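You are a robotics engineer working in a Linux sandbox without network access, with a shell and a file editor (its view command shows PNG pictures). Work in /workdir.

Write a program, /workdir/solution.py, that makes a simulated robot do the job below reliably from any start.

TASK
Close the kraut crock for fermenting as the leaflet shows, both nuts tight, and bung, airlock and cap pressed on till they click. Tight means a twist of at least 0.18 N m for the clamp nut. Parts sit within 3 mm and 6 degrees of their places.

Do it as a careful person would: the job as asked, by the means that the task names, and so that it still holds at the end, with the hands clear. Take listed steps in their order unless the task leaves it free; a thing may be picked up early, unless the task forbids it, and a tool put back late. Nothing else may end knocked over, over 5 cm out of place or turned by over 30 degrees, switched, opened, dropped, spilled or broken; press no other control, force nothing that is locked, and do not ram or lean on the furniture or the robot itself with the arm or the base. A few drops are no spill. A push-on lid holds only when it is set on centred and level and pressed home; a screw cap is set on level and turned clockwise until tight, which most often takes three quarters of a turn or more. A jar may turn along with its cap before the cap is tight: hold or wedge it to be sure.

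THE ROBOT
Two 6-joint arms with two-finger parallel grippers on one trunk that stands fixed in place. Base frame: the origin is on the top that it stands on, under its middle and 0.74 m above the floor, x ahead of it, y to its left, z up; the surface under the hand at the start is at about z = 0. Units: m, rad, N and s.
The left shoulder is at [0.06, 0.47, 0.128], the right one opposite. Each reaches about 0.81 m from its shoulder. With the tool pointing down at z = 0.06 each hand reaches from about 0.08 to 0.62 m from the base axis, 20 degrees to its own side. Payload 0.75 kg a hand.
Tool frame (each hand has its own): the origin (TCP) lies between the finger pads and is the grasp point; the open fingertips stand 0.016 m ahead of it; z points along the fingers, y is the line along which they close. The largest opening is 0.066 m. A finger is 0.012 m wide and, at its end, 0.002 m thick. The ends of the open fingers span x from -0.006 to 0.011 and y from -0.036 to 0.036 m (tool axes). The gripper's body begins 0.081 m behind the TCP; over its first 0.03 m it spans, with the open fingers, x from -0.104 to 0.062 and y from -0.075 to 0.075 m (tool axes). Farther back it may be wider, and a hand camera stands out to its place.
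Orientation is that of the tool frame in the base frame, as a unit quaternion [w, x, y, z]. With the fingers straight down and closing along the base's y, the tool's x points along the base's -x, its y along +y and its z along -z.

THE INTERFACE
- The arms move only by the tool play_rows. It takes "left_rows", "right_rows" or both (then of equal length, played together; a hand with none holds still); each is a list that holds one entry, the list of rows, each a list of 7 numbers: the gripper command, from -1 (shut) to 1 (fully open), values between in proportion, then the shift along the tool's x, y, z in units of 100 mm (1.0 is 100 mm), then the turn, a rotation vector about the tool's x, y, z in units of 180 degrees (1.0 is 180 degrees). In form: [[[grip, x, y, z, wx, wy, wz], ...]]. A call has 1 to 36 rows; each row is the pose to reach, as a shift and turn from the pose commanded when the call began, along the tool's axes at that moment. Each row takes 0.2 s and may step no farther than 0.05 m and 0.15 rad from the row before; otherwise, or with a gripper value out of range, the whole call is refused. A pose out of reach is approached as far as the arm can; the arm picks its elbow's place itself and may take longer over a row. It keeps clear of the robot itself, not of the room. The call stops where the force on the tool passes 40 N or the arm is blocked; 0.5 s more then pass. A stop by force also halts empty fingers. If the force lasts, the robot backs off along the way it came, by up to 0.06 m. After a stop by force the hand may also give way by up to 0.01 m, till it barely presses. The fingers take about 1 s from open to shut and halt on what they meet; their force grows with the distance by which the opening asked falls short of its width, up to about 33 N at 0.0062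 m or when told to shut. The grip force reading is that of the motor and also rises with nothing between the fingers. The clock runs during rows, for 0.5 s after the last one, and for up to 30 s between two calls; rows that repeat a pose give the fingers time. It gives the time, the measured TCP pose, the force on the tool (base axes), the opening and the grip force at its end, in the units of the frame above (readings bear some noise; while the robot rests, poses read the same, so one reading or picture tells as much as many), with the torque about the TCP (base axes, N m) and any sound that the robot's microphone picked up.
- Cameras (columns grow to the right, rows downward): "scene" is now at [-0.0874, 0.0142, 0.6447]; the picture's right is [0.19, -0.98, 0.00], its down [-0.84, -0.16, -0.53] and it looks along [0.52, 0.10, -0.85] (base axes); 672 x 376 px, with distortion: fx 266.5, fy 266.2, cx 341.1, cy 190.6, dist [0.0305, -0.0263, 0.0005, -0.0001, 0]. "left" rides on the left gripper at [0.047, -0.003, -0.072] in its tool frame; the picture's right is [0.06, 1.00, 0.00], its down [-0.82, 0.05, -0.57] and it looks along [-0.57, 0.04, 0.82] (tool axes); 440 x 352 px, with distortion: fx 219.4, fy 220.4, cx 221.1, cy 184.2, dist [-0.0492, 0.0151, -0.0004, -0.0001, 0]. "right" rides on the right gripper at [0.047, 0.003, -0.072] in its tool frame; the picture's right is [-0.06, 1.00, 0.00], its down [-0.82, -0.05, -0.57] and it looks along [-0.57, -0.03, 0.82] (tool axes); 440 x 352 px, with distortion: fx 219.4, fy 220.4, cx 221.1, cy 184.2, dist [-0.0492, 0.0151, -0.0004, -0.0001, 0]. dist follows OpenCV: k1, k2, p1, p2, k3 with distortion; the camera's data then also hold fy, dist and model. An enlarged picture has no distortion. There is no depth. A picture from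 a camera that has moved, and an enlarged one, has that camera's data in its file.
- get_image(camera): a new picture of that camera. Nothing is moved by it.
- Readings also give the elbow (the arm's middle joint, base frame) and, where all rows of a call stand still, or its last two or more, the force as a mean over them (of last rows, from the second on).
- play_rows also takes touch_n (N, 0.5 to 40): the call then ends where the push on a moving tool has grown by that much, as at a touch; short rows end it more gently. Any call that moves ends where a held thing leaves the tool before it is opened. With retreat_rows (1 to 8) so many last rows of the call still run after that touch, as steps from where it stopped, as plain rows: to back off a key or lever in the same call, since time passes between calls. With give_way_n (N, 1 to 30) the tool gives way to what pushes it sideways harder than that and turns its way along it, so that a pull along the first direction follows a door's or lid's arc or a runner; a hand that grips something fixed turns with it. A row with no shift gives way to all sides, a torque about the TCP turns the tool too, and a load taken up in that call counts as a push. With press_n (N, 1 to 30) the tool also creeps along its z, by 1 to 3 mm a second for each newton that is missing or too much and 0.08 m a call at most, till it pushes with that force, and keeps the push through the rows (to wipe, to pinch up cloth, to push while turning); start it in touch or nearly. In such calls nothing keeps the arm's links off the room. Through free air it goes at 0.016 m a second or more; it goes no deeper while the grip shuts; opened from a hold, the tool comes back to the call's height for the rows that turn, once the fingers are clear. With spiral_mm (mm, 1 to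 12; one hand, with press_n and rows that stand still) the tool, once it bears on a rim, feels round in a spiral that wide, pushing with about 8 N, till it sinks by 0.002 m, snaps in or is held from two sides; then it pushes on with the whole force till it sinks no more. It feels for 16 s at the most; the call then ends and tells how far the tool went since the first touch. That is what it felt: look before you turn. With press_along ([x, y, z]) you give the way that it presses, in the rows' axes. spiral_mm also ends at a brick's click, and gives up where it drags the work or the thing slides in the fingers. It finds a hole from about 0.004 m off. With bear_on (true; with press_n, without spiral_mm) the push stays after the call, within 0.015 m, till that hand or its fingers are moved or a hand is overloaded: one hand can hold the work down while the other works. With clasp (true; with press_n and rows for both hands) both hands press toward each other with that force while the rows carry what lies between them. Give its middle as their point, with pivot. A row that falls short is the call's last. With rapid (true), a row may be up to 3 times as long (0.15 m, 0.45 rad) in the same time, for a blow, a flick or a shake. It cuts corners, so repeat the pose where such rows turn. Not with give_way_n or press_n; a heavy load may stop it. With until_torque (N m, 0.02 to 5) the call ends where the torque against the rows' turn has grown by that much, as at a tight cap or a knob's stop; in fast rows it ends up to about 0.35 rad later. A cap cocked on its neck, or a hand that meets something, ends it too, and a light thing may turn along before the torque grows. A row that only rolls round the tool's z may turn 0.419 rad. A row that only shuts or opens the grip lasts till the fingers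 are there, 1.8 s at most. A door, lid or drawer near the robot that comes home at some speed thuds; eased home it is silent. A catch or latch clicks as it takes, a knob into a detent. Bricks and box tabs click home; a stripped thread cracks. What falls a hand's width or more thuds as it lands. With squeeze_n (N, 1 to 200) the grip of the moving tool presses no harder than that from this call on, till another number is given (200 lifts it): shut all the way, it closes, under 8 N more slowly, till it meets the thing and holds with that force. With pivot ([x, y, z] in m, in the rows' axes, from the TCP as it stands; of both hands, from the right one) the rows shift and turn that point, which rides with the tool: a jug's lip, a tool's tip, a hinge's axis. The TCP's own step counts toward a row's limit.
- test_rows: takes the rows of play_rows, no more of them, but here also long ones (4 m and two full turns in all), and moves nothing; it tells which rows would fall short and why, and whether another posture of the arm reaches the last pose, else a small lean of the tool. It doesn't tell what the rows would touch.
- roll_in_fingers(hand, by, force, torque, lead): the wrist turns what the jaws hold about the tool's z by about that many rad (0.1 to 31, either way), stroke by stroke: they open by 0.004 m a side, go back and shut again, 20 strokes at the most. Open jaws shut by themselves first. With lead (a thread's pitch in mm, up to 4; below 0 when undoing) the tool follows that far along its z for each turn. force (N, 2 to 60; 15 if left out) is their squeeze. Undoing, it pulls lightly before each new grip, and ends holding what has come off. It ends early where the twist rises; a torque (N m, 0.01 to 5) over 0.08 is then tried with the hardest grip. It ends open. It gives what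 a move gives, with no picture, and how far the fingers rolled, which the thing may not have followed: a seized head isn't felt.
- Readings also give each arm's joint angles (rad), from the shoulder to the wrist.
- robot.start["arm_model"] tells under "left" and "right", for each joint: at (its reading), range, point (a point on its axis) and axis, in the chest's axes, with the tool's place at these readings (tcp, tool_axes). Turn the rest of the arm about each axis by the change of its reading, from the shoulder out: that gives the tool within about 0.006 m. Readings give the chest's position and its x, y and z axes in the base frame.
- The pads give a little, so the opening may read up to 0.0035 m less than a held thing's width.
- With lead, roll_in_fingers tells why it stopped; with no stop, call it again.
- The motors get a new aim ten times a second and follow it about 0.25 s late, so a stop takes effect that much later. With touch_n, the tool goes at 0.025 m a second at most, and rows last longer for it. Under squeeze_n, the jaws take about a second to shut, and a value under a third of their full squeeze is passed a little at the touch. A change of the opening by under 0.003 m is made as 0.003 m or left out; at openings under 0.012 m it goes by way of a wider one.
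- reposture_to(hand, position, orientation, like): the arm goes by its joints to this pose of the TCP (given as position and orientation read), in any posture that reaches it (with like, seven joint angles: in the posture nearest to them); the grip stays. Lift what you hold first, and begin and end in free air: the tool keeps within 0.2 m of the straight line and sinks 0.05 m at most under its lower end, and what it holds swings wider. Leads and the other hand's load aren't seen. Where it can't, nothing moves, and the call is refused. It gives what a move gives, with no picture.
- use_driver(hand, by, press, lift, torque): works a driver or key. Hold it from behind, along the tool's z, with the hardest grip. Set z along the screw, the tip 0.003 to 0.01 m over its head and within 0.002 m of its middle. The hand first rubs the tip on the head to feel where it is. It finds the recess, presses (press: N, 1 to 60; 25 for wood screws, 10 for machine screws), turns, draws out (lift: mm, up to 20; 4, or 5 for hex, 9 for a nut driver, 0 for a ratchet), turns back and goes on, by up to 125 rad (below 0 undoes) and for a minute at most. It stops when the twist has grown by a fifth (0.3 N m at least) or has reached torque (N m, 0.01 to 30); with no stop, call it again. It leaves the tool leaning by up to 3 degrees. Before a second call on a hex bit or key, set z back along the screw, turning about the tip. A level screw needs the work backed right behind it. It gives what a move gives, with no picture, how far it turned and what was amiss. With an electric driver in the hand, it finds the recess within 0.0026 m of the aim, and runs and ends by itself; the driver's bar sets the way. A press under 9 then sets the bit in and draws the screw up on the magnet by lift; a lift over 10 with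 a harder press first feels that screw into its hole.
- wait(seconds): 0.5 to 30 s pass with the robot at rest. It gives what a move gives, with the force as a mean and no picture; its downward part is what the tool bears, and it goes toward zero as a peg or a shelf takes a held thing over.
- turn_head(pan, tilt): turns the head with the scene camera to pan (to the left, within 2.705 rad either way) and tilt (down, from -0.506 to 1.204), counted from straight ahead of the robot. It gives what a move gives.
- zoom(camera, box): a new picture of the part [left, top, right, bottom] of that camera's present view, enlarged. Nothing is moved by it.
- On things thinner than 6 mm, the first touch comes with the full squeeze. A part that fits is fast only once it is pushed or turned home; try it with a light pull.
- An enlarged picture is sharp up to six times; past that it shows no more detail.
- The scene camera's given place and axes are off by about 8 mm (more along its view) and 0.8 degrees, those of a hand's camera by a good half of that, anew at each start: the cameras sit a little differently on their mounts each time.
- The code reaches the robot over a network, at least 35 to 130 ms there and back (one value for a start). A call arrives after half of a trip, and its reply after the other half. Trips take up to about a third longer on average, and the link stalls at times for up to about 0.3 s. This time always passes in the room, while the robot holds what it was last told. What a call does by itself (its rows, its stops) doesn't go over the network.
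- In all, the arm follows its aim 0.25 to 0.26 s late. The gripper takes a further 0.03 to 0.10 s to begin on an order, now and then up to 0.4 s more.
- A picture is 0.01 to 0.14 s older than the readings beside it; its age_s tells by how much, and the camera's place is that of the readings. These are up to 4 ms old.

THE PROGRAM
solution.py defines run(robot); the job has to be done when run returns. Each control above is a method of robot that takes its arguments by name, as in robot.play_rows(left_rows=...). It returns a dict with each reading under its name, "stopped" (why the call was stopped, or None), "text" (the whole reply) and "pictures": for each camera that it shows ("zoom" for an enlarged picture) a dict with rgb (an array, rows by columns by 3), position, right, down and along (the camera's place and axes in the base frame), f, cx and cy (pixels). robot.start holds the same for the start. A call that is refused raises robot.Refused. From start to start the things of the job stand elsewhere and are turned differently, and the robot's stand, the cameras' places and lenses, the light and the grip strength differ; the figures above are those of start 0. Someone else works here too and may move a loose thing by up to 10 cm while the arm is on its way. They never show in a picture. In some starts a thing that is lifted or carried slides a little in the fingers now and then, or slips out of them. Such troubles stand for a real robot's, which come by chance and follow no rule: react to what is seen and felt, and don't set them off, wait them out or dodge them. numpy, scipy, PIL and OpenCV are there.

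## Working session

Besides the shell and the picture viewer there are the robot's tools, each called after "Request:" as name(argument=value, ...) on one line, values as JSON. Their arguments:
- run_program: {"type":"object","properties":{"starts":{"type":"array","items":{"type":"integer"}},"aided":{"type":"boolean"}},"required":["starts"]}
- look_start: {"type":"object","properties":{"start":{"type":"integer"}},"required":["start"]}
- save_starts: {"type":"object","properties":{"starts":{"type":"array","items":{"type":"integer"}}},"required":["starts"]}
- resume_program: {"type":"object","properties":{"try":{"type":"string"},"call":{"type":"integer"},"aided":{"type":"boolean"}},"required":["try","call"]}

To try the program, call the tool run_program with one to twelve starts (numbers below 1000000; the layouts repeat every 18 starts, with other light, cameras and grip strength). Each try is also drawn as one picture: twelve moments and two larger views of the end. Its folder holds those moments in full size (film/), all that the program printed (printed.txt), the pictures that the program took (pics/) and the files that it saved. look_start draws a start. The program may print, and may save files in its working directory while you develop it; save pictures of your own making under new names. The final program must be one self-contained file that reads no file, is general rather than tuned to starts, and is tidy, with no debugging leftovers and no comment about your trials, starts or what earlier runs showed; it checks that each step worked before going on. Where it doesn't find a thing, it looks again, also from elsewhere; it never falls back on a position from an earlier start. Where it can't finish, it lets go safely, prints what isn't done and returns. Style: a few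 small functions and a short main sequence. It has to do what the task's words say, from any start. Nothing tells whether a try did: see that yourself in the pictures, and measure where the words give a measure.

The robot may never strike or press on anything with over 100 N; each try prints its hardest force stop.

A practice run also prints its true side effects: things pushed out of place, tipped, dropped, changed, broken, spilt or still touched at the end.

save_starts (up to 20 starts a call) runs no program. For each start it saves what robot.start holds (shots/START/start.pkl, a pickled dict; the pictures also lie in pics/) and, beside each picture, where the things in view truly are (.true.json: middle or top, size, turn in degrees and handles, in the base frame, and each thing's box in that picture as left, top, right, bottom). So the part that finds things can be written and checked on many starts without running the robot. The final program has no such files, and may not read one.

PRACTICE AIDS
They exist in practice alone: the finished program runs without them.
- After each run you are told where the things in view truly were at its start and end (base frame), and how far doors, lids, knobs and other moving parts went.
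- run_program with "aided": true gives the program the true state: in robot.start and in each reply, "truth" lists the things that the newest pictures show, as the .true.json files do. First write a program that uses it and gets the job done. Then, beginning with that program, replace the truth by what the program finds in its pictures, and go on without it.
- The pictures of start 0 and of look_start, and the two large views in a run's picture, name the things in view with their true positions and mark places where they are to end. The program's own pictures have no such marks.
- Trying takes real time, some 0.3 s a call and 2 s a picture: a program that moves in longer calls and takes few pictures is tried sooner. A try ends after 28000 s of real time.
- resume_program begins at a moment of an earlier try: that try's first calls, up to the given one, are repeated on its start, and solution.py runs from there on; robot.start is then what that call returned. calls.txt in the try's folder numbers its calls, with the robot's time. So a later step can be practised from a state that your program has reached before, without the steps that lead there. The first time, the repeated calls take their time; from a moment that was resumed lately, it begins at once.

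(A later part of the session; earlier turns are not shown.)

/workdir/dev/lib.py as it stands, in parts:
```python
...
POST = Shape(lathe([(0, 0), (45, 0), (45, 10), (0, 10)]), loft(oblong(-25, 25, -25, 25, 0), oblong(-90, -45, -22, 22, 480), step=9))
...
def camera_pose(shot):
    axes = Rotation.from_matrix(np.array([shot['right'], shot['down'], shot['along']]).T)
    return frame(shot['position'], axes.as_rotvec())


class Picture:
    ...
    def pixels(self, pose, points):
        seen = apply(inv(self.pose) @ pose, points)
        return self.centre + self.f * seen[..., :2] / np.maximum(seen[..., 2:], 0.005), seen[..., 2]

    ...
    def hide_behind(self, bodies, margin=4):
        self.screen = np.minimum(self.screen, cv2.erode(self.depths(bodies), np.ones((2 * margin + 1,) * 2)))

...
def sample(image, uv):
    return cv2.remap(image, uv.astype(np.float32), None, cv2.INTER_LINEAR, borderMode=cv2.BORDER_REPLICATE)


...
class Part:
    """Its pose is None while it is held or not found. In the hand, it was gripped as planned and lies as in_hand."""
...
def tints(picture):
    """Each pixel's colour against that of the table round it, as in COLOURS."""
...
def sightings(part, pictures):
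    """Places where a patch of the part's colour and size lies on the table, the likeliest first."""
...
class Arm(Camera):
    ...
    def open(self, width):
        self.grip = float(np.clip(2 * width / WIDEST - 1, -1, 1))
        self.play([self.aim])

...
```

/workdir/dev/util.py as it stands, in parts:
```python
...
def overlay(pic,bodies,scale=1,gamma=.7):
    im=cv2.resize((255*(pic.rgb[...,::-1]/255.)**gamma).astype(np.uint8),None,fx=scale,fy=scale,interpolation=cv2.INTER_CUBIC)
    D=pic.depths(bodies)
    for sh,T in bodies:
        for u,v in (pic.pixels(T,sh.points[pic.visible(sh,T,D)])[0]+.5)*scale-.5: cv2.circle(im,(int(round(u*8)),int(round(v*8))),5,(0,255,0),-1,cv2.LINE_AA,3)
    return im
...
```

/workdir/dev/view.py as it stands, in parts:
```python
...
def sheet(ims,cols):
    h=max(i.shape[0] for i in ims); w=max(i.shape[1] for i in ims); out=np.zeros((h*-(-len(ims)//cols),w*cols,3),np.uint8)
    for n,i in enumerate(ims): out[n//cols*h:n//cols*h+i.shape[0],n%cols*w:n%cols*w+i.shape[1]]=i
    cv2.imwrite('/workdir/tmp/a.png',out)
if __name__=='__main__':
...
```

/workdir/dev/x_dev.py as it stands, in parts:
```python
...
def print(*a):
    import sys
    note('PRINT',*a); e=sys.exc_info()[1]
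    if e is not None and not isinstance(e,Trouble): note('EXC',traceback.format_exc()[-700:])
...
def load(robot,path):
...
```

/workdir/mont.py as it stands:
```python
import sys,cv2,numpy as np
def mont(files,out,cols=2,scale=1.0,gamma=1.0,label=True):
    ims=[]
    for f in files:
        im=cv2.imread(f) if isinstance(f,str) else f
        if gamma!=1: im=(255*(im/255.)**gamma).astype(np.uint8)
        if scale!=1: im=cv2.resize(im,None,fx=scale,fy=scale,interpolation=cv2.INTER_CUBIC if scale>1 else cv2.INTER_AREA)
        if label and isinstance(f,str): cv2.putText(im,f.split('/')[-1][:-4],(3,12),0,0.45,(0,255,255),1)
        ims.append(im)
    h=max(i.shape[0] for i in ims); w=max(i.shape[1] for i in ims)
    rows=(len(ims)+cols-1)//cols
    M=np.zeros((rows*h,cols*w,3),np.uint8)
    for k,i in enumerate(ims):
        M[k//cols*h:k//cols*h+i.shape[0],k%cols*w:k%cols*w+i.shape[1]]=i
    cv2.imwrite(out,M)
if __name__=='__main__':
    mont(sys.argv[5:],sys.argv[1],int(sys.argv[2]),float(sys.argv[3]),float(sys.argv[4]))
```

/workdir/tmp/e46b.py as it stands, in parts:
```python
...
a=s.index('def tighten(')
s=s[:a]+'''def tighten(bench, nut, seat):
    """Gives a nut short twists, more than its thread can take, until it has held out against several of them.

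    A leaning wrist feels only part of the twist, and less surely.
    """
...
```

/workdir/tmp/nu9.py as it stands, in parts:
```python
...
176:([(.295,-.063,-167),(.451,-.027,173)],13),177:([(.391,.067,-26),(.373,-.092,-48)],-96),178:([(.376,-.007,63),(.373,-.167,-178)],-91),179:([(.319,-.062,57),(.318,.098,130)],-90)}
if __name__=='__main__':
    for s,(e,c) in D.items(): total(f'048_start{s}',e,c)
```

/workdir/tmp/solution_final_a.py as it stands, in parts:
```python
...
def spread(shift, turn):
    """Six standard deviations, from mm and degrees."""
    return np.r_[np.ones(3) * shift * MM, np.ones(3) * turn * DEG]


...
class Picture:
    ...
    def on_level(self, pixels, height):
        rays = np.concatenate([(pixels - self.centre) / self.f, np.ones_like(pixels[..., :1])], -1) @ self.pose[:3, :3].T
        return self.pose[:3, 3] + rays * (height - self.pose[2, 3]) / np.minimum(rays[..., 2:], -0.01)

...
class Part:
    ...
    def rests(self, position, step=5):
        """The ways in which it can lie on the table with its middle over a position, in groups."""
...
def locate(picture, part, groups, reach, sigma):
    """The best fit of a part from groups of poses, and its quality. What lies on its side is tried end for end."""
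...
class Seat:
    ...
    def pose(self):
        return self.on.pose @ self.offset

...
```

```bash
cd /workdir && cat src/h_fitting.py; ls runs/055_start214 runs/055_start207; ls runs/055_start214/pics | head -40; ls runs/055_start207/pics | tail -30
```

```text
# ---------------------------------------------------------------- fitting parts

HOME = (2.6, 2.5, 5)


@dataclass
class Seat:
    """A place on another part. What goes there may touch from entry mm above it, and is let go drop mm above it.

    It has gone in if its misfit on the way down is within the leeway, and sits right if that at the end is within the limits.
    It comes down on an arc, which is centred lead mm below the entry.
    """
    on: Part
    offset: np.ndarray
    entry: float
    drop: float
    limits: tuple
    leeway: tuple = (2.5, 3, 5)
    lead: float = 0

    @property
    def pose(self):
        return self.on.pose @ self.offset

    def target(self, bench, part):
        poses = twins(part.kind, self.pose @ up(self.drop * MM))
        return Target(poses, (self.entry - self.drop + 14) * MM, bench.head.viewpoint[:3, 3])


def swayed(picture, part, pose, pads):
    """The pose, of those turned a little about the finger pads, that fits a picture best.

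    The seal droops from the pads; the cup swings between them.
    """
    turns = itertools.product(np.arange(-12, 13, 1.5), (0, -3, 3, -6, 6))
    poses = [pads @ frame(turn=np.multiply((a, b, 0) if part.kind == 'seal' else (b / 2, a, 0), DEG)) @ inv(pads) @ pose
             for a, b in turns]
    return poses[search(picture, [[(part.shape, pose)] for pose in poses], 4)[0]]


def sight(bench, arm, part, seat):
    """Fits a part and the crock to close-ups from the hand and the head at once, and trims the arm to agree.

    Gives the poses of the part and of its seat.
    """
    held, parts = part is arm.load, bench.assembly(but=part)
    middle = apply(arm.tool @ part.in_hand if held else part.pose, part.shape.middle)
    top = apply(bench.crock.pose, np.array([0, 0, 0.13]))
    part.sunk = part.kind == 'stone' and middle[2] < 0.115
    near = arm.masked(arm.close_up(middle, max(part.shape.radius, 0.06)))
    far = bench.head.close_up((middle + top) / 2, 0.09)
    far.hide_behind(fingers(FINGERS, arm.tool, arm.opening) + [(HAND, arm.tool)], 8)

    def shift(picture, bodies):
        return measure(picture, [bodies], frame(top), 0.008, spread([8, 8, 0.1], [0.01, 0.01, 2]))[0][0] @ inv(bodies[0][1])

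    if held:
        measure_load(arm, near.with_hidden([p.body for p in parts]))
    pose = arm.tool @ part.in_hand if held else part.pose
    bench.move_crock(bench.crock_motion(far.with_hidden([(part.shape, pose)]), parts, 0.008, 15)[0])
    pose = pose if held else part.pose
    if part.kind == 'lid':
        view = shift(near, [(part.shape, pose)]) @ inv(shift(far, [(part.shape, pose)]))
    else:
        view = shift(near.with_hidden([(part.shape, pose)]), [p.body for p in parts])
    if not held:
        pose = measure_one(near, part.shape, [view @ pose], 0.008 if part.sunk else 0.005, spread([3, 3, 1], 2))[0]
    basis = arm.tool @ frame(PAD) if held else frame(middle)
    if held and part.kind in ('seal', 'cup'):
        pose = view @ swayed(far.with_hidden([p.body for p in parts]), part, inv(view) @ pose, inv(view) @ basis)

    def poses(x):
        """The view from the hand, the part in that view, and the poses of the crock's parts."""
        return [nudge_about(top, x[0]) @ view, basis @ nudge(x[1]) @ inv(basis) @ pose,
                *[nudge_about(top, x[2]) @ nudge_about(p.middle, y) @ p.pose for p, y in zip(parts, x[3:])]]

    def scene(x):
        view, pose, *others = poses(x.reshape(-1, 6))
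        bodies = [(p.shape, pose) for p, pose in zip([part] + parts, [inv(view) @ pose] + others)]
        return [[(shape, view @ pose) for shape, pose in bodies], bodies]

    play = {'crock': spread(0.005, 0.004), 'grid': spread([1, 1, 0.5], 0.4), 'stone': spread([1, 1, 0.5], [0.4, 0.4, 1])}
    sway = 0.3 if part.kind in ('bung', 'bell') else [2, 3, 3]
    sigma = [spread([2, 2, 0.7], [0.4, 0.4, 1]), spread([2, 0.5, 1], sway) if held else spread(3, 3),
             spread([2, 2, 0.01], [0.01, 0.01, 1]), *[play.get(p.kind, spread(0.5, 0.4)) for p in parts]]
    result = fit([near, far], scene, np.ravel(sigma), (5, 3, 2, 2))
    own = np.arange(len(result.matched)) % (len(parts) + 1) == 0
    if result.quality(~own) < 0.4:
        raise Trouble('the crock is not where it was')
    if result.quality(own) < (0.1 if held else 0.25):
        raise Trouble(f'the {part.kind} is not seen at the crock')
    view, pose, *others = poses(result.x.reshape(-1, 6))
    if held:
        part.in_hand = inv(arm.tool) @ pose
    arm.trim = inv(view) @ arm.trim
    bench.move_crock(others[0] @ inv(bench.crock.pose))
    return inv(view) @ pose, others[parts.index(seat.on)] @ seat.offset


def sits(bench, arm, part, seat, limits):
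    """Looks at a part that has been let go, and tells whether its misfit is within limits."""
    arm.open(max(HANDLES[part.kind].opening, CLEAR_VIEW) * MM)
    part.pose, part.fitted = seat.pose, False
    try:
        part.pose, seated = sight(bench, arm, part, seat)
    except Trouble:
        part.forget()
        raise
    part.fitted = all(np.less(misfit(part, part.pose, seated), limits))
    if part.fitted:
        part.stand_at(np.r_[part.middle[:2], apply(seated, part.shape.middle)[2]])
    return part.fitted


def check(bench, arm, part, seat, limits):
    if not sits(bench, arm, part, seat, limits):
        raise Trouble(f'the {part.kind} does not sit right')


def sits_already(bench, part, seat):
    """If the part lies about its seat, looks at it from above."""
    if part.jammed or not all(np.less(misfit(part, part.pose, seat.pose), (8, 10, 12))):
        return False
    planner, target = Planner(bench, part), seat.target(bench, part)
    side, twin, grasp = cheapest(planner.costs(target), f'look at the {part.kind}')
    approach(bench, bench.arms[side], up(max(target.hover, 0.035)) @ target.poses[twin] @ planner.grasps[grasp], CLEAR_VIEW)
    return sits(bench, bench.arms[side], part, seat, seat.limits)


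def hover(bench, arm, seat, twin, height, within, clearance=3):
    """Brings the held part by sight to a clearance from which lowering centres it at a height (mm) over its seat."""
    part = arm.load
    for _ in range(3):
        pose, seated = sight(bench, arm, part, seat)
        goal = arm.swung(up(height * MM) @ seated @ twin @ inv(part.in_hand), clearance * MM)
        aside = norm((goal @ part.in_hand - pose)[:2, 3])
        if misfit(part, part.in_hand, part.planned)[2] > 20 or arm.slack(arm.joints_for(goal)) < -0.16:
            raise Trouble(f'the {part.kind} has shifted too far in the fingers')
        arm.settle(goal, within, part.in_hand[:3, 3])
        if aside < 4 * within * MM:
            break
    return seated @ twin


def height_over(arm, seated):
    return (inv(seated) @ arm.tool @ arm.load.in_hand)[2, 3]


def enter(bench, part, seat):
    """Takes a part a little way into its seat. Gives the arm, the part's turn on the seat and its seated pose."""
    target, depth = seat.target(bench, part), max(seat.drop, seat.entry - 6)
    arm, part.at_crock = fetch(bench, part, target), True
    twin = twins(part.kind, np.eye(4))[carry(bench, arm, target)]
    for _ in range(4):
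        hover(bench, arm, seat, twin, seat.entry + 5, 2.5)
        seated = hover(bench, arm, seat, twin, seat.entry - seat.lead, 0.4, 3 + seat.lead)
        arm.lower(height_over(arm, seated) - depth * MM)
        pose, seated = sight(bench, arm, part, seat)
        if all(np.less(misfit(part, pose, seated @ up(depth * MM)), seat.leeway)):
            return arm, twin, seated @ twin
        arm.line(up(0.012) @ arm.tool)
    raise Trouble(f'the {part.kind} does not go in')


def set_in(bench, part, seat):
    """Sets a part on its seat, unless it sits there. The cup, which would topple, is pushed home before it is let go."""
    if sits_already(bench, part, seat):
        return
    arm, twin, seated = enter(bench, part, seat)
    if part.kind == 'cup':
        press_gripped(arm, seated @ inv(part.in_hand), part.in_hand[:3, 3], PUSH_FITS['cup'])
    else:
        let_down(bench, arm, seat, twin, seated)
    let_go(arm, relax=part.kind != 'cup')
    check(bench, arm, part, seat, seat.limits)


def let_down(bench, arm, seat, twin, seated):
    """Lowers the held part the rest of the way. The lid's holes run on the studs; other parts are lined up anew."""
    part = arm.load
    loose = part.kind in ('grid', 'stone')
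    if loose or part.kind == 'lid':
        arm.line(up(0.011 * loose) @ seated @ inv(part.in_hand), step=0.004, free=loose)
    for _ in range(4):
        if loose:
            seated = hover(bench, arm, seat, twin, 1, 0.5, 6)
        arm.lower(height_over(arm, seated) - seat.drop * MM)
        if not loose or misfit(part, *sight(bench, arm, part, seat))[0] < 1.2:
            break
    if part.kind == 'lid' and not all(np.less(misfit(part, *sight(bench, arm, part, seat)), (2.6, 3.5, 2.6))):
        raise Trouble('the lid has caught on a stud')


def press_home(arm, goal, point, fits):
    """Presses ever harder until so many push fits are home."""
    with contextlib.suppress(Trouble):
        for force in (0, 4, 8, 12, 16, 20, 26):
            arm.press(goal, force, point)
            if force and arm.ear.fits >= fits:
                return


def press_gripped(arm, goal, point, fits):
    """Presses the gripped cup home, and eases off short of a pull, which would draw the bung."""
    press_home(arm, goal, point, fits)
    with contextlib.suppress(Trouble):
        arm.press(goal, 2, point)


def press_top(bench, part, seat):
    """Presses on a part's top with the fingertips, which straddle the bung's hole. Gives the arm."""
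    leans, opening = np.arange(-40, 41, 5) * DEG, 16 * (part.kind == 'bung')
    tips = np.c_[3.2 - 5 * np.tanh(np.sin(leans) / 0.05), leans * 0, leans * 0 + 16] * MM
    tools = up(2 * part.shape.middle[2]) @ ROUND[:, None] @ spin('y', np.pi - leans) @ frame(-tips)
    arm, turn, lean = reach_over(bench, seat.pose @ tools, Handle((), opening, opening), [part], 0.02)
    check(bench, arm, part, seat, seat.limits)
    goal = seat.pose @ tools[turn, lean]
    arm.open(opening * MM)
    arm.line(up(0.016) @ goal)
    arm.settle(up(0.012) @ goal, 0.8, tips[lean])
    press_home(arm, goal, tips[lean], PUSH_FITS[part.kind])
    arm.relax()
    arm.line(up(0.035) @ goal)
    return arm


def press_cup(bench, part, seat):
    """Grips the cup low from the side, clear of the cap, and presses it till there is a click. Gives the arm."""
    stack, handle = bench.named('bung', 'cup', 'bell', 'cap'), Handle((0, 0, 30), 31.9, 56)
    tools = up(handle.point[2] * MM) @ ROUND[:, None] @ spin('y', np.radians([130, 230])) @ frame(-PAD)
    arm, turn, lean = reach_over(bench, stack[0].pose @ tools, handle, stack, 0.05)
    check(bench, arm, part, seat, seat.limits)
    goal = stack[0].pose @ tools[turn, lean]
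    arm.open(handle.opening * MM)
    arm.settle(up(0.05) @ goal, 1.5, PAD)
    arm.line(up(0.005) @ goal)
    arm.come_down(goal, 0.5, PAD)
    arm.close(handle.force)
    press_gripped(arm, arm.tool, PAD, bench.ear.fits + 1)
    arm.open(handle.opening * MM)
    arm.line(up(0.06) @ goal)
    return arm


def press_on(bench, part, seat):
    """Sets a part on its seat and presses till it and all beneath it have clicked, unless they have.

    A bung that has come loose under the airlock goes home only by a push on the cup.
    """
    if part.fitted and bench.clicked(part):
        return
    set_in(bench, part, seat)
    for count in range(5):
        if bench.clicked(part) and (count or part.kind == 'cup'):
            break
        by_cup = part.kind == 'cup' or (part.kind == 'cap' and (count % 2 or bench.ear.fits < PUSH_FITS['cup']))
        arm = (press_cup if by_cup else press_top)(bench, part, seat)
        check(bench, arm, part, seat, HOME if bench.clicked(part) else seat.limits)
    if not bench.clicked(part):
        part.fitted, part.jammed = False, part.kind != 'cap'
        raise Trouble(f'the {part.kind} did not click')
    bench.ear.fits = PUSH_FITS[part.kind]
runs/055_start207:
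calls.txt
film
film.png
pics
printed.txt
solution.py

runs/055_start214:
calls.txt
film
film.png
pics
printed.txt
solution.py
000_left.json
000_left.png
000_right.json
000_right.png
000_scene.json
000_scene.png
005_zoom.json
005_zoom.png
007_zoom.json
007_zoom.png
012_zoom.json
012_zoom.png
014_zoom.json
014_zoom.png
016_scene.json
016_scene.png
017_zoom.json
017_zoom.png
018_zoom.json
018_zoom.png
019_zoom.json
019_zoom.png
020_zoom.json
020_zoom.png
021_zoom.json
021_zoom.png
022_zoom.json
022_zoom.png
023_zoom.json
023_zoom.png
024_zoom.json
024_zoom.png
026_zoom.json
026_zoom.png
027_zoom.json
027_zoom.png
028_zoom.json
028_zoom.png
029_zoom.json
029_zoom.png
907_zoom.json
907_zoom.png
922_zoom.json
922_zoom.png
923_zoom.json
923_zoom.png
933_zoom.json
933_zoom.png
934_zoom.json
934_zoom.png
946_zoom.json
946_zoom.png
947_zoom.json
947_zoom.png
958_zoom.json
958_zoom.png
959_zoom.json
959_zoom.png
972_zoom.json
972_zoom.png
973_zoom.json
973_zoom.png
986_zoom.json
986_zoom.png
987_zoom.json
987_zoom.png
998_zoom.json
998_zoom.png
999_zoom.json
999_zoom.png
```

```bash
cd /workdir && ls dev tmp | head -200; ls shots | head -100; nproc
```

```text
dev:
arm0.py
base0.py
ed.py
geo.py
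kin0.py
lib.py
mv.py
n.sh
nut.sh
refit.py
res.sh
shapes_p.py
sum.sh
tr.py
util.py
v.py
v0.py
view.py
x_collect.py
x_dev.py
x_e.py
x_find.py
x_job.py
x_keep.py
x_pop.py
x_pop2.py
x_pull.py
x_r.py
x_st.py
x_t.py
z.py

tmp:
C.pkl
a.png
b.png
b1.py
b2.py
base.py
c1.py
c2.py
c3.py
c4.py
crocks.pkl
cu1.py
cu2.py
cu3.py
d1.py
drift.py
e46.py
e46b.py
foc.py
g1.py
g2.py
g3.py
h1.py
hand.pkl
hand7.pkl
k1.py
k2.py
k3.py
k47.pkl
k47.py
k48.py
k49.py
k50.py
l.txt
l1.py
l2.py
l3.py
layouts.pkl
ld.py
leaf.pkl
n1.py
n2.py
n3.py
nu.py
nu10.py
nu11.py
nu2.py
nu3.py
nu4.py
nu5.py
nu6.py
nu7.py
nu8.py
nu9.py
nuts.pkl
o1
o1.txt
o2
o2.txt
o_0.txt
o_1.txt
o_bev.txt
o_bev13.txt
o_old.txt
o_sharp.txt
p1.py
p2.py
p46.py
p47.py
p48.py
p49.py
p50.py
p51.py
p52.py
pk.py
q1.py
r1.py
r2.py
r3.py
r4.py
s1.py
s2.py
s3.py
s4.py
s5.py
s6.py
sceneitems.pkl
side.py
snaps.py
snaps2.py
solution_final_a.py
src_044
src_045
src_047
src_048
src_049
src_054
src_before_ctx
src_v1
src_v2
src_v3
st1.py
st2.py
t1.py
t2.py
t3.py
t4.py
t5.py
t6.py
t7.py
t8.py
t9.py
u1.py
u2.py
u3.py
u4.py
u5.py
u6.py
u7.py
w1.py
w2.py
w3.py
w4.py
w5.pkl
w5.py
w6.py
w7.py
w8.py
w9.py
x_r.py
x_s.py
zoomfit.pkl
0
1
10
11
12
13
14
15
16
17
2
3
4
5
500
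501
502
503
504
505
506
507
508
509
510
511
512
513
514
515
516
517
518
519
520
521
522
523
524
525
526
527
528
529
530
531
532
533
534
535
536
537
538
539
540
541
542
543
544
545
546
547
548
549
550
551
552
553
554
555
556
557
558
559
6
7
8
9
2
```

```bash
cd /workdir && head -50 runs/055_start214/calls.txt | cut -c1-200; cat runs/055_start214/pics/018_zoom.json; cat dev/util.py | head -80; cat dev/x_find.py; ls runs/055_start207/pics | sort -n | tail -70 | grep png | tr '\n' ' '
```

```text
1 3.7 s play_rows
2 4.5 s reposture_to
3 5.7 s play_rows
4 5.8 s zoom
5 7.0 s play_rows
6 7.1 s zoom
7 9.4 s play_rows
8 10.2 s reposture_to
9 11.4 s play_rows
10 11.5 s zoom
11 13.1 s play_rows
12 13.2 s zoom
13 14.5 s turn_head
14 14.6 s get_image
15 14.7 s zoom
16 16.2 s zoom
17 16.3 s zoom
18 16.4 s zoom
19 16.5 s zoom
20 17.0 s zoom
21 19.1 s zoom
22 20.4 s zoom
23 22.3 s zoom
24 22.7 s zoom
25 24.7 s zoom
26 25.6 s zoom
27 27.2 s zoom
28 27.6 s zoom
29 29.1 s zoom
30 29.2 s zoom
31 29.3 s zoom
32 29.4 s zoom
33 29.9 s zoom
34 30.3 s zoom
35 31.2 s zoom
36 32.1 s zoom
37 32.6 s zoom
38 33.4 s zoom
39 34.3 s zoom
40 35.2 s zoom
41 36.1 s zoom
42 39.2 s play_rows
43 39.3 s zoom
44 42.0 s play_rows
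45 42.1 s zoom
46 46.4 s play_rows
47 46.4 s zoom
48 49.8 s play_rows
49 49.9 s zoom
50 55.2 s play_rows
{"position": [-0.0847, -0.0, 0.646], "right": [-0.0005, -1.0, 0.0], "down": [-0.8413, 0.0005, -0.5406], "along": [0.5406, -0.0003, -0.8413], "f": 475.9, "cx": 633.6, "cy": 300.5, "age_s": 0.05}import sys,glob,pickle,time; sys.path[:0]=['/workdir','/workdir/dev']
from lib import *
from mont import mont
np.set_printoptions(suppress=True,linewidth=200)
def true_pose(t):
    n=t['name'].split()[-1]; c=t['centre']; T=frame([c[0],c[1],0],[0,0,np.radians(t['yaw'])])
    if n=='stone': T=T@frame([0,-.0295,0])
    if n=='cup': T=T@frame([0,0,.0163],[0,np.pi/2,0])@frame([0,0,-.0295])
    return n,T
def overlay(pic,bodies,scale=1,gamma=.7):
    im=cv2.resize((255*(pic.rgb[...,::-1]/255.)**gamma).astype(np.uint8),None,fx=scale,fy=scale,interpolation=cv2.INTER_CUBIC)
    D=pic.depths(bodies)
    for sh,T in bodies:
        for u,v in (pic.pixels(T,sh.points[pic.visible(sh,T,D)])[0]+.5)*scale-.5: cv2.circle(im,(int(round(u*8)),int(round(v*8))),5,(0,255,0),-1,cv2.LINE_AA,3)
    return im
def data(): return {int(f.split('start')[1].split('/')[0]):pickle.load(open(f,'rb')) for f in sorted(glob.glob('/workdir/runs/012_*/data.pkl'))}
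def repic(d):
    if 'jpg' in d: d=dict(d,rgb=cv2.imdecode(d['jpg'],1),screen=cv2.imdecode(d['png'],-1)/2000)
    p=Picture(dict(rgb=d['rgb'],f=d['f'],cx=d['centre'][0],cy=d['centre'][1]),d['pose']); p.screen=d['screen'].astype(np.float32); return p
LAY=pickle.load(open('/workdir/tmp/layouts.pkl','rb'))
class Fake: start=pickle.load(open('/workdir/shots/0/start.pkl','rb'))
def load_state(path):
    st=pickle.load(open(path,'rb')) if 0 else __import__('util')._unpickle(path)
    class R: start=st['start']
    arms=[Arm(R,s,[]) for s in('left','right')]; b=Bench(None,arms)
    for p,d in zip(b.parts,st['parts']): p.__dict__.update(d)
    for a,d in zip(arms,st['arms']):
        a.__dict__.update({k:v for k,v in d.items() if k not in('low','high')})
        if a.load is not None: a.load=b.parts[a.load]
    return b
def _unpickle(path):
    import lib
    class U(pickle.Unpickler):
        def find_class(s,m,n): return getattr(lib,n) if hasattr(lib,n) and 'numpy' not in m else super().find_class(m,n)
    return U(open(path,'rb')).load()
import pickle,time
LOG=[]
def wrap(cls,name,after):
    f=getattr(cls,name)
    def g(*a,**k):
        t=time.process_time(); r=f(*a,**k); after(r,time.process_time()-t,*a,**k); return r
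    setattr(cls,name,g)
_sm=search_and_measure
def search_and_measure(picture,shape,poses,reach,sigma):
    r=_sm(picture,shape,poses,reach,sigma); LOG.append(('id',[k for k,v in SHAPES.items() if v is shape][0],picture,r[0],r[1].quality())); return r
wrap(Arm,'calibrate_joints',lambda r,t,a,p,l:LOG.append(('cal',a.side,p,a.viewpoint,len(a.sightings),a.errors.copy())))
def run(robot):
    t=time.process_time(); b=get_ready(robot)
    for l in LOG: l[2].lab=l[2].tints=None; l[2].screen=l[2].screen.astype(np.float16)
    pickle.dump(dict(log=[(*l[:2],l[2].__dict__,*l[3:]) for l in LOG],parts=[(p.kind,p.pose) for p in b.parts],arms=[(a.errors,a.mount_error,a.sightings,a.mount) for a in b.arms]),open('log.pkl','wb'))
    print('cpu',round(time.process_time()-t),'missing',[p.kind for p in b.parts if p.pose is None],[len(a.sightings) for a in b.arms])
1420_zoom.png 1421_zoom.png 1422_zoom.png 1423_zoom.png 1424_zoom.png 1425_zoom.png 1426_zoom.png 1427_zoom.png 1428_zoom.png 1429_zoom.png 1430_zoom.png 1431_zoom.png 1432_zoom.png 1434_zoom.png 1435_zoom.png 1436_zoom.png 1437_zoom.png 1438_zoom.png 1439_zoom.png 1440_zoom.png 1441_zoom.png 1442_zoom.png 1443_zoom.png 1444_zoom.png 1445_zoom.png 1446_zoom.png 1447_zoom.png 1448_zoom.png 1449_zoom.png 1450_zoom.png 1451_zoom.png 1452_zoom.png 1453_zoom.png 1454_zoom.png 1455_zoom.png 
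```

```bash
cd /workdir && cat > tmp/f1.py <<'E'
import sys,json; sys.path[:0]=['/workdir/dev']
from util import *
import lib
def shot(run,n,cam='zoom'):
    d=json.load(open(f'/workdir/runs/{run}/pics/{n:03d}_{cam}.json')); d['rgb']=cv2.imread(f'/workdir/runs/{run}/pics/{n:03d}_{cam}.png')[...,::-1].copy(); return d
def pic(run,n,cam='zoom'):
    s=shot(run,n,cam); return Picture(s,camera_pose(s))
if __name__=='__main__':
    run='055_start214'
    ims=[]
    for n in range(17,44):
        try: p=pic(run,n)
        except Exception as e: continue
        im=cv2.resize(p.rgb[...,::-1],(320,180)).copy(); cv2.putText(im,str(n),(5,20),0,.7,(0,255,0),2); ims.append(im)
    while len(ims)%5: ims.append(ims[0]*0)
    cv2.imwrite('/workdir/tmp/a.png',np.vstack([np.hstack(ims[i:i+5]) for i in range(0,len(ims),5)]))
    ps=[pic(run,n) for n in (18,19,20,21)]
    for p in ps: p.hide_behind([(POST,np.eye(4))])
    part=Part('grid')
    print([s.round(3) for s in sightings(part,ps)])
    for p in ps:
        uv=p.pixels(np.eye(4),np.array([[0.02,0.155+d,0.006] for d in (-.04,-.03,0.02,.03,.04)]))[0]
        if ((uv>0)&(uv<p.size)).all(): print(sample(tints(p),uv[None]).round(2))
E
python3 tmp/f1.py
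```

```text
[]
[[[ 0.05 -0.05 -0.4 ]
  [ 0.02 -0.02  0.16]
  [ 0.03 -0.02  0.13]
  [ 0.03 -0.02  0.14]
  [ 0.04 -0.02  0.15]]]
```

View /workdir/tmp/a.png

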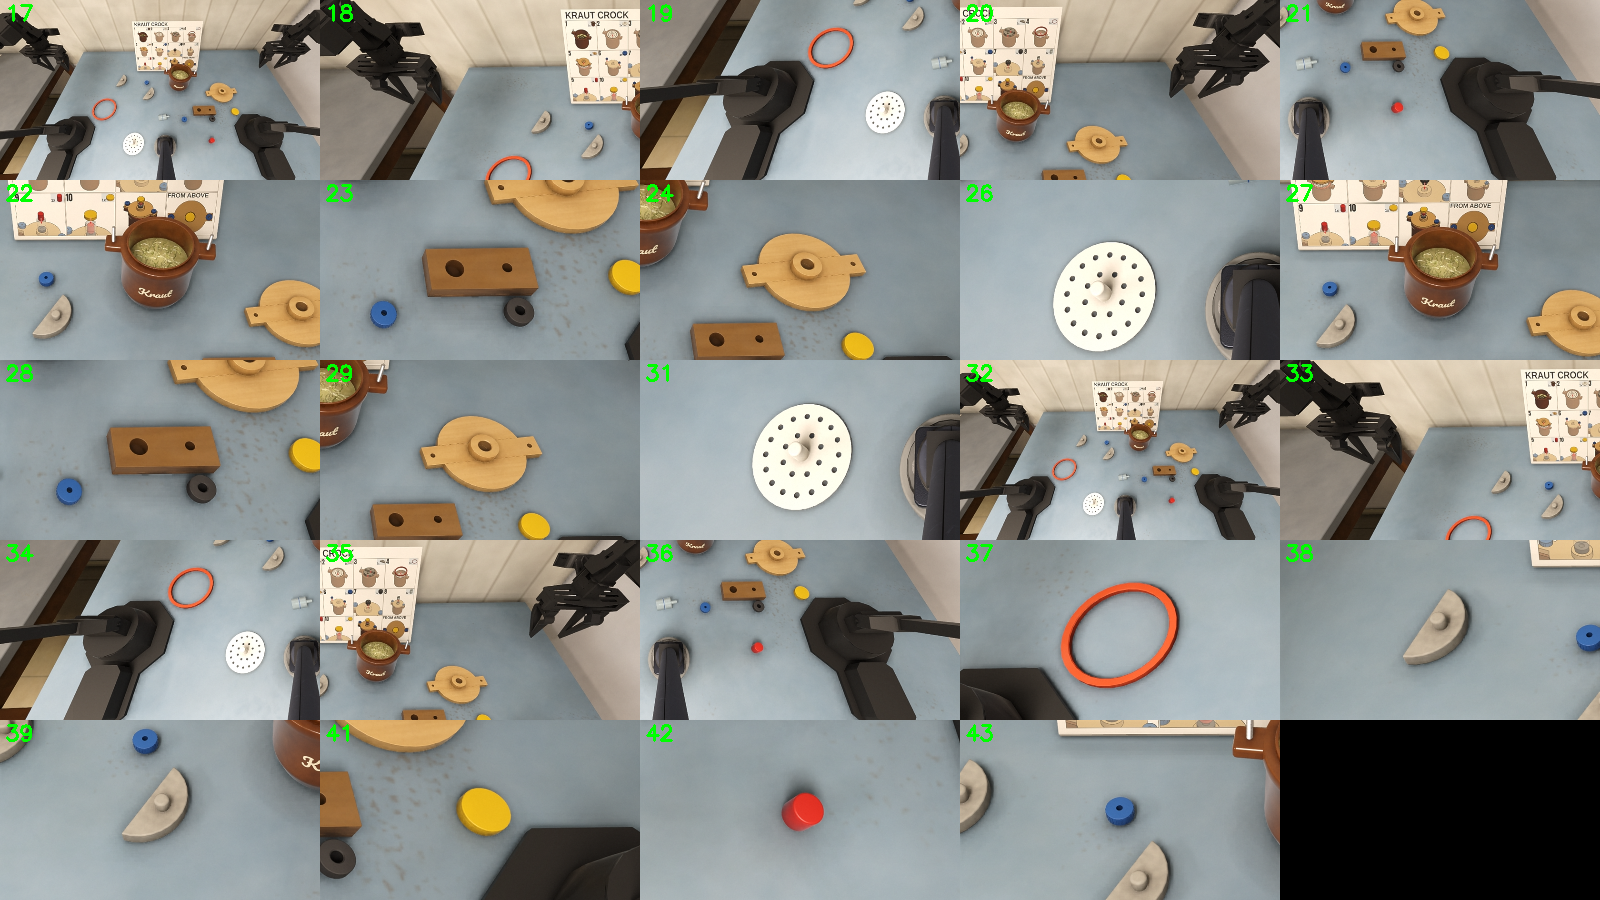

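```bash
cd /workdir && tail -80 runs/055_start207/calls.txt | head -50 | tr '\n' ';'; cat > tmp/f2.py <<'E'
import sys; sys.path[:0]=['/workdir/tmp']
from f1 import *
run='055_start207'
ns=sorted(int(f.split('/')[-1].split('_')[0]) for f in glob.glob(f'/workdir/runs/{run}/pics/*zoom.png'))
ims=[]
a=int(sys.argv[1]);b=int(sys.argv[2])
for n in [n for n in ns if a<=n<=b][:30]:
    p=pic(run,n); print(n,p.pose[:3,3].round(3),p.on_level(p.size/2.,0.012).round(3),p.f)
    im=cv2.resize(p.rgb[...,::-1],(320,220)).copy(); cv2.putText(im,str(n),(5,20),0,.7,(0,255,0),2); ims.append(im)
while len(ims)%5: ims.append(ims[0]*0)
cv2.imwrite('/workdir/tmp/a.png',np.vstack([np.hstack(ims[i:i+5]) for i in range(0,len(ims),5)]))
E
python3 tmp/f2.py 1372 1412
```

```text
1304 2282.3 s zoom;1305 2289.8 s play_rows;1306 2290.3 s test_rows;1307 2294.8 s play_rows;1308 2295.8 s play_rows;1309 2295.8 s zoom;1310 2296.6 s zoom;1311 2296.7 s zoom;1312 2297.3 s zoom;1313 2297.8 s zoom;1314 2300.2 s play_rows;1315 2300.7 s test_rows;1316 2305.2 s play_rows;1317 2306.0 s play_rows;1318 2306.7 s reposture_to;1319 2306.8 s zoom;1320 2309.0 s zoom;1321 2309.1 s zoom;1322 2309.1 s zoom;1323 2309.2 s zoom;1324 2309.9 s zoom;1325 2310.9 s zoom;1326 2311.7 s zoom;1327 2312.5 s test_rows;1328 2314.7 s play_rows;1329 2314.7 s zoom;1330 2314.9 s zoom;1331 2315.7 s test_rows;1332 2317.8 s play_rows;1333 2318.6 s reposture_to;1334 2318.8 s zoom;1335 2321.0 s zoom;1336 2321.1 s zoom;1337 2321.2 s zoom;1338 2321.2 s zoom;1339 2321.8 s zoom;1340 2323.9 s zoom;1341 2324.0 s zoom;1342 2324.1 s zoom;1343 2324.1 s zoom;1344 2324.6 s zoom;1345 2326.7 s zoom;1346 2326.8 s zoom;1347 2326.8 s zoom;1348 2326.9 s zoom;1349 2327.3 s zoom;1350 2329.3 s zoom;1351 2329.3 s zoom;1352 2329.4 s zoom;1353 2329.4 s zoom;1372 [-0.085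 -0.     0.646] [0.515 0.432 0.012] 586.2
1373 [-0.085 -0.     0.646] [0.12  0.325 0.012] 584.6
1374 [-0.085 -0.     0.646] [ 0.514 -0.405  0.012] 587.8
1375 [-0.085 -0.     0.646] [ 0.12  -0.305  0.012] 586.4
1380 [ 0.503 -0.061  0.087] [0.54  0.102 0.012] 348.2
1381 [ 0.503 -0.061  0.087] [0.654 0.618 0.012] 210.5
1382 [ 0.503 -0.061  0.087] [0.537 0.091 0.012] 374.2
1383 [ 0.503 -0.06   0.087] [0.557 0.135 0.012] 302.1
1384 [ 0.503 -0.06   0.087] [0.574 0.746 0.012] 1309.5
1390 [-0.085 -0.     0.646] [0.465 0.087 0.012] 1033.0
1391 [-0.085 -0.     0.646] [0.515 0.432 0.012] 586.2
1392 [-0.085 -0.     0.646] [0.12  0.325 0.012] 584.6
1393 [-0.085 -0.     0.646] [ 0.514 -0.405  0.012] 587.8
1394 [-0.085 -0.     0.646] [ 0.12  -0.305  0.012] 586.4
1395 [-0.085 -0.     0.646] [0.517 0.692 0.012] 1904.8
1396 [-0.085 -0.     0.646] [ 0.058 -0.029  0.012] 1924.7
1397 [-0.085 -0.     0.646] [0.42  0.004 0.012] 1920.5
1400 [0.232 0.311 0.313] [0.42  0.177 0.012] 210.5
1401 [0.232 0.311 0.313] [0.429 0.145 0.012] 1275.4
1405 [-0.085 -0.     0.646] [0.466 0.087 0.012] 1032.2
1406 [-0.085 -0.     0.646] [0.515 0.432 0.012] 586.2
1407 [-0.085 -0.     0.646] [0.12  0.325 0.012] 584.6
1408 [-0.085 -0.     0.646] [ 0.514 -0.405  0.012] 587.8
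1409 [-0.085 -0.     0.646] [ 0.12  -0.305  0.012] 586.4
1410 [-0.085 -0.     0.646] [0.466 0.087 0.012] 1032.2
1411 [-0.085 -0.     0.646] [0.515 0.432 0.012] 586.2
1412 [-0.085 -0.     0.646] [0.12  0.325 0.012] 584.6
```

View /workdir/tmp/a.png

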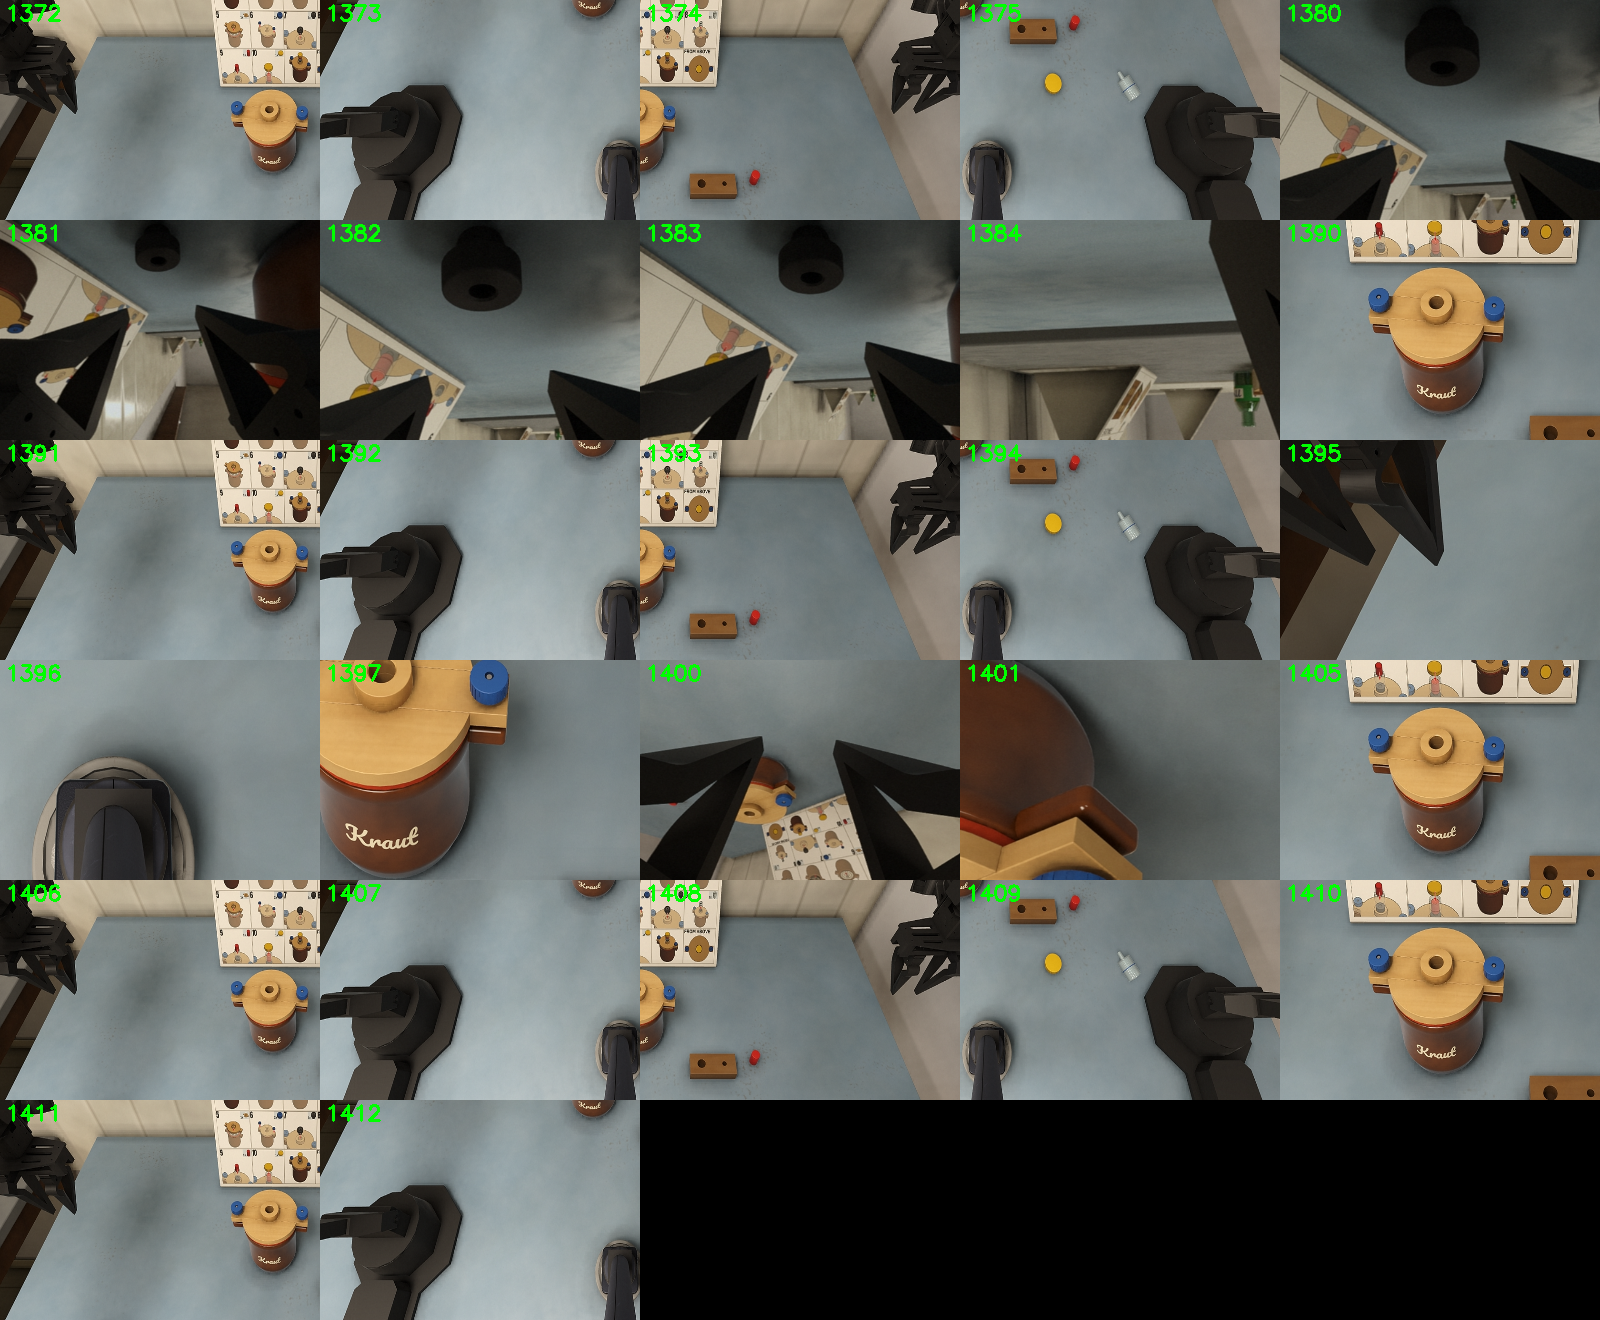

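```bash
cd /workdir && cat > tmp/f3.py <<'E'
import sys; sys.path[:0]=['/workdir/tmp']
from f1 import *
run='055_start207'
part=Part('bung')
ims=[]
for n in (1380,1382,1383):
    s=shot(run,n); print(n,'rgb pct',np.percentile(s['rgb'].mean(2),[5,50,95]))
    for g in (1,2,3):
        s2=dict(s,rgb=np.clip(s['rgb'].astype(float)*g,0,255).astype(np.uint8))
        p=Picture(s2,camera_pose(s))
        uv={1380:(.505,.25),1382:(.505,.25),1383:(.53,.22)}[n]
        pos=p.on_level(p.size*uv,0.012)
        pose,q=locate(p,part,[part.rests(pos)[0]],0.012,spread([10,10,6],[3,3,5]))
        pose2,q2=locate(p,part,[[pose]],0.012,spread([10,10,2],[.5,.5,5]))
        print(n,g,pose[:3,3].round(3),round(q,2),round(q2,2))
        ims.append(overlay(p,[(part.shape,pose2)],1,.7))
print(ims[0].shape)
cv2.imwrite('/workdir/tmp/a.png',np.vstack([np.hstack(ims[i:i+3]) for i in range(0,len(ims),3)]))
E
python3 tmp/f3.py; sed -n 1,200p src/b_shapes.py | grep -n -i "bung" ; grep -n "def masked" -A22 src/e_arm.py; grep -n "def overview" -A6 src/e_arm.py;  grep -n "def shoot" -A8 src/e_arm.py
```

```text
1380 rgb pct [  8.          70.66666667 151.33333333]
1380 1 [ 0.522  0.036 -0.   ] 0.49 0.49
1380 2 [ 0.522  0.036 -0.   ] 0.61 0.61
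1380 3 [ 0.522  0.036 -0.   ] 0.67 0.67
1382 rgb pct [ 11.  81. 168.]
1382 1 [ 0.522  0.036 -0.   ] 0.51 0.5
1382 2 [ 0.522  0.036 -0.   ] 0.65 0.64
1382 3 [ 0.522  0.036 -0.   ] 0.72 0.71
1383 rgb pct [  7.66666667  76.         164.35      ]
1383 1 [ 0.522  0.036 -0.   ] 0.5 0.5
1383 2 [ 0.522  0.036 -0.   ] 0.64 0.64
1383 3 [ 0.522  0.036 -0.   ] 0.68 0.68
(351, 440, 3)
93:    'bung': Shape(lathe([(0, 0), (8.6, 0), (9.5, 12.2), (15, 12.2), (15, 22.4), (14.2, 23.2), (4.7, 23.2), (4.7, 18)])),
241:    def masked(self, picture):
242-        picture.hide_behind(fingers(FINGERS, self.tool, self.opening))
243-        return picture
244-
245-    def overview(self):
246-        return [self.masked(self.whole())]
247-
248-    def calibrate_mount(self):
249-        """Finds how the camera sits, from the fingers' outlines at two openings."""
250-        views = []
251-        for self.grip in (0.0, 1.0):
252-            self.play([self.aim])
253-            views.append((self.whole(), self.tool, self.opening))
254-        result = fit([view[0] for view in views],
255-                     lambda x: [fingers(FINGER_TIPS, tool @ inv(nudge_about(self.mount[:3, 3], x)), opening)
256-                                for _, tool, opening in views], spread(4, 0.4), (14, 10, 6, 4, 2, 2))
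257-        self.errors[12:] = self.mount_error = result.x
258-
259-    def calibrate_joints(self, picture, landmarks):
260-        """Adds where the landmarks show the camera to be, and solves for the joints' offsets anew."""
261-        def seen_from(x):
262-            return [(shape, picture.pose @ inv(picture.pose @ nudge(x)) @ pose) for shape, pose in landmarks]
263-
245:    def overview(self):
246-        return [self.masked(self.whole())]
247-
248-    def calibrate_mount(self):
249-        """Finds how the camera sits, from the fingers' outlines at two openings."""
250-        views = []
251-        for self.grip in (0.0, 1.0):
238:    def shoot(self, box):
239-        return Picture(self.robot.zoom(camera=self.side, box=box)['pictures']['zoom'], self.viewpoint)
240-
241-    def masked(self, picture):
242-        picture.hide_behind(fingers(FINGERS, self.tool, self.opening))
243-        return picture
244-
245-    def overview(self):
246-        return [self.masked(self.whole())]
```

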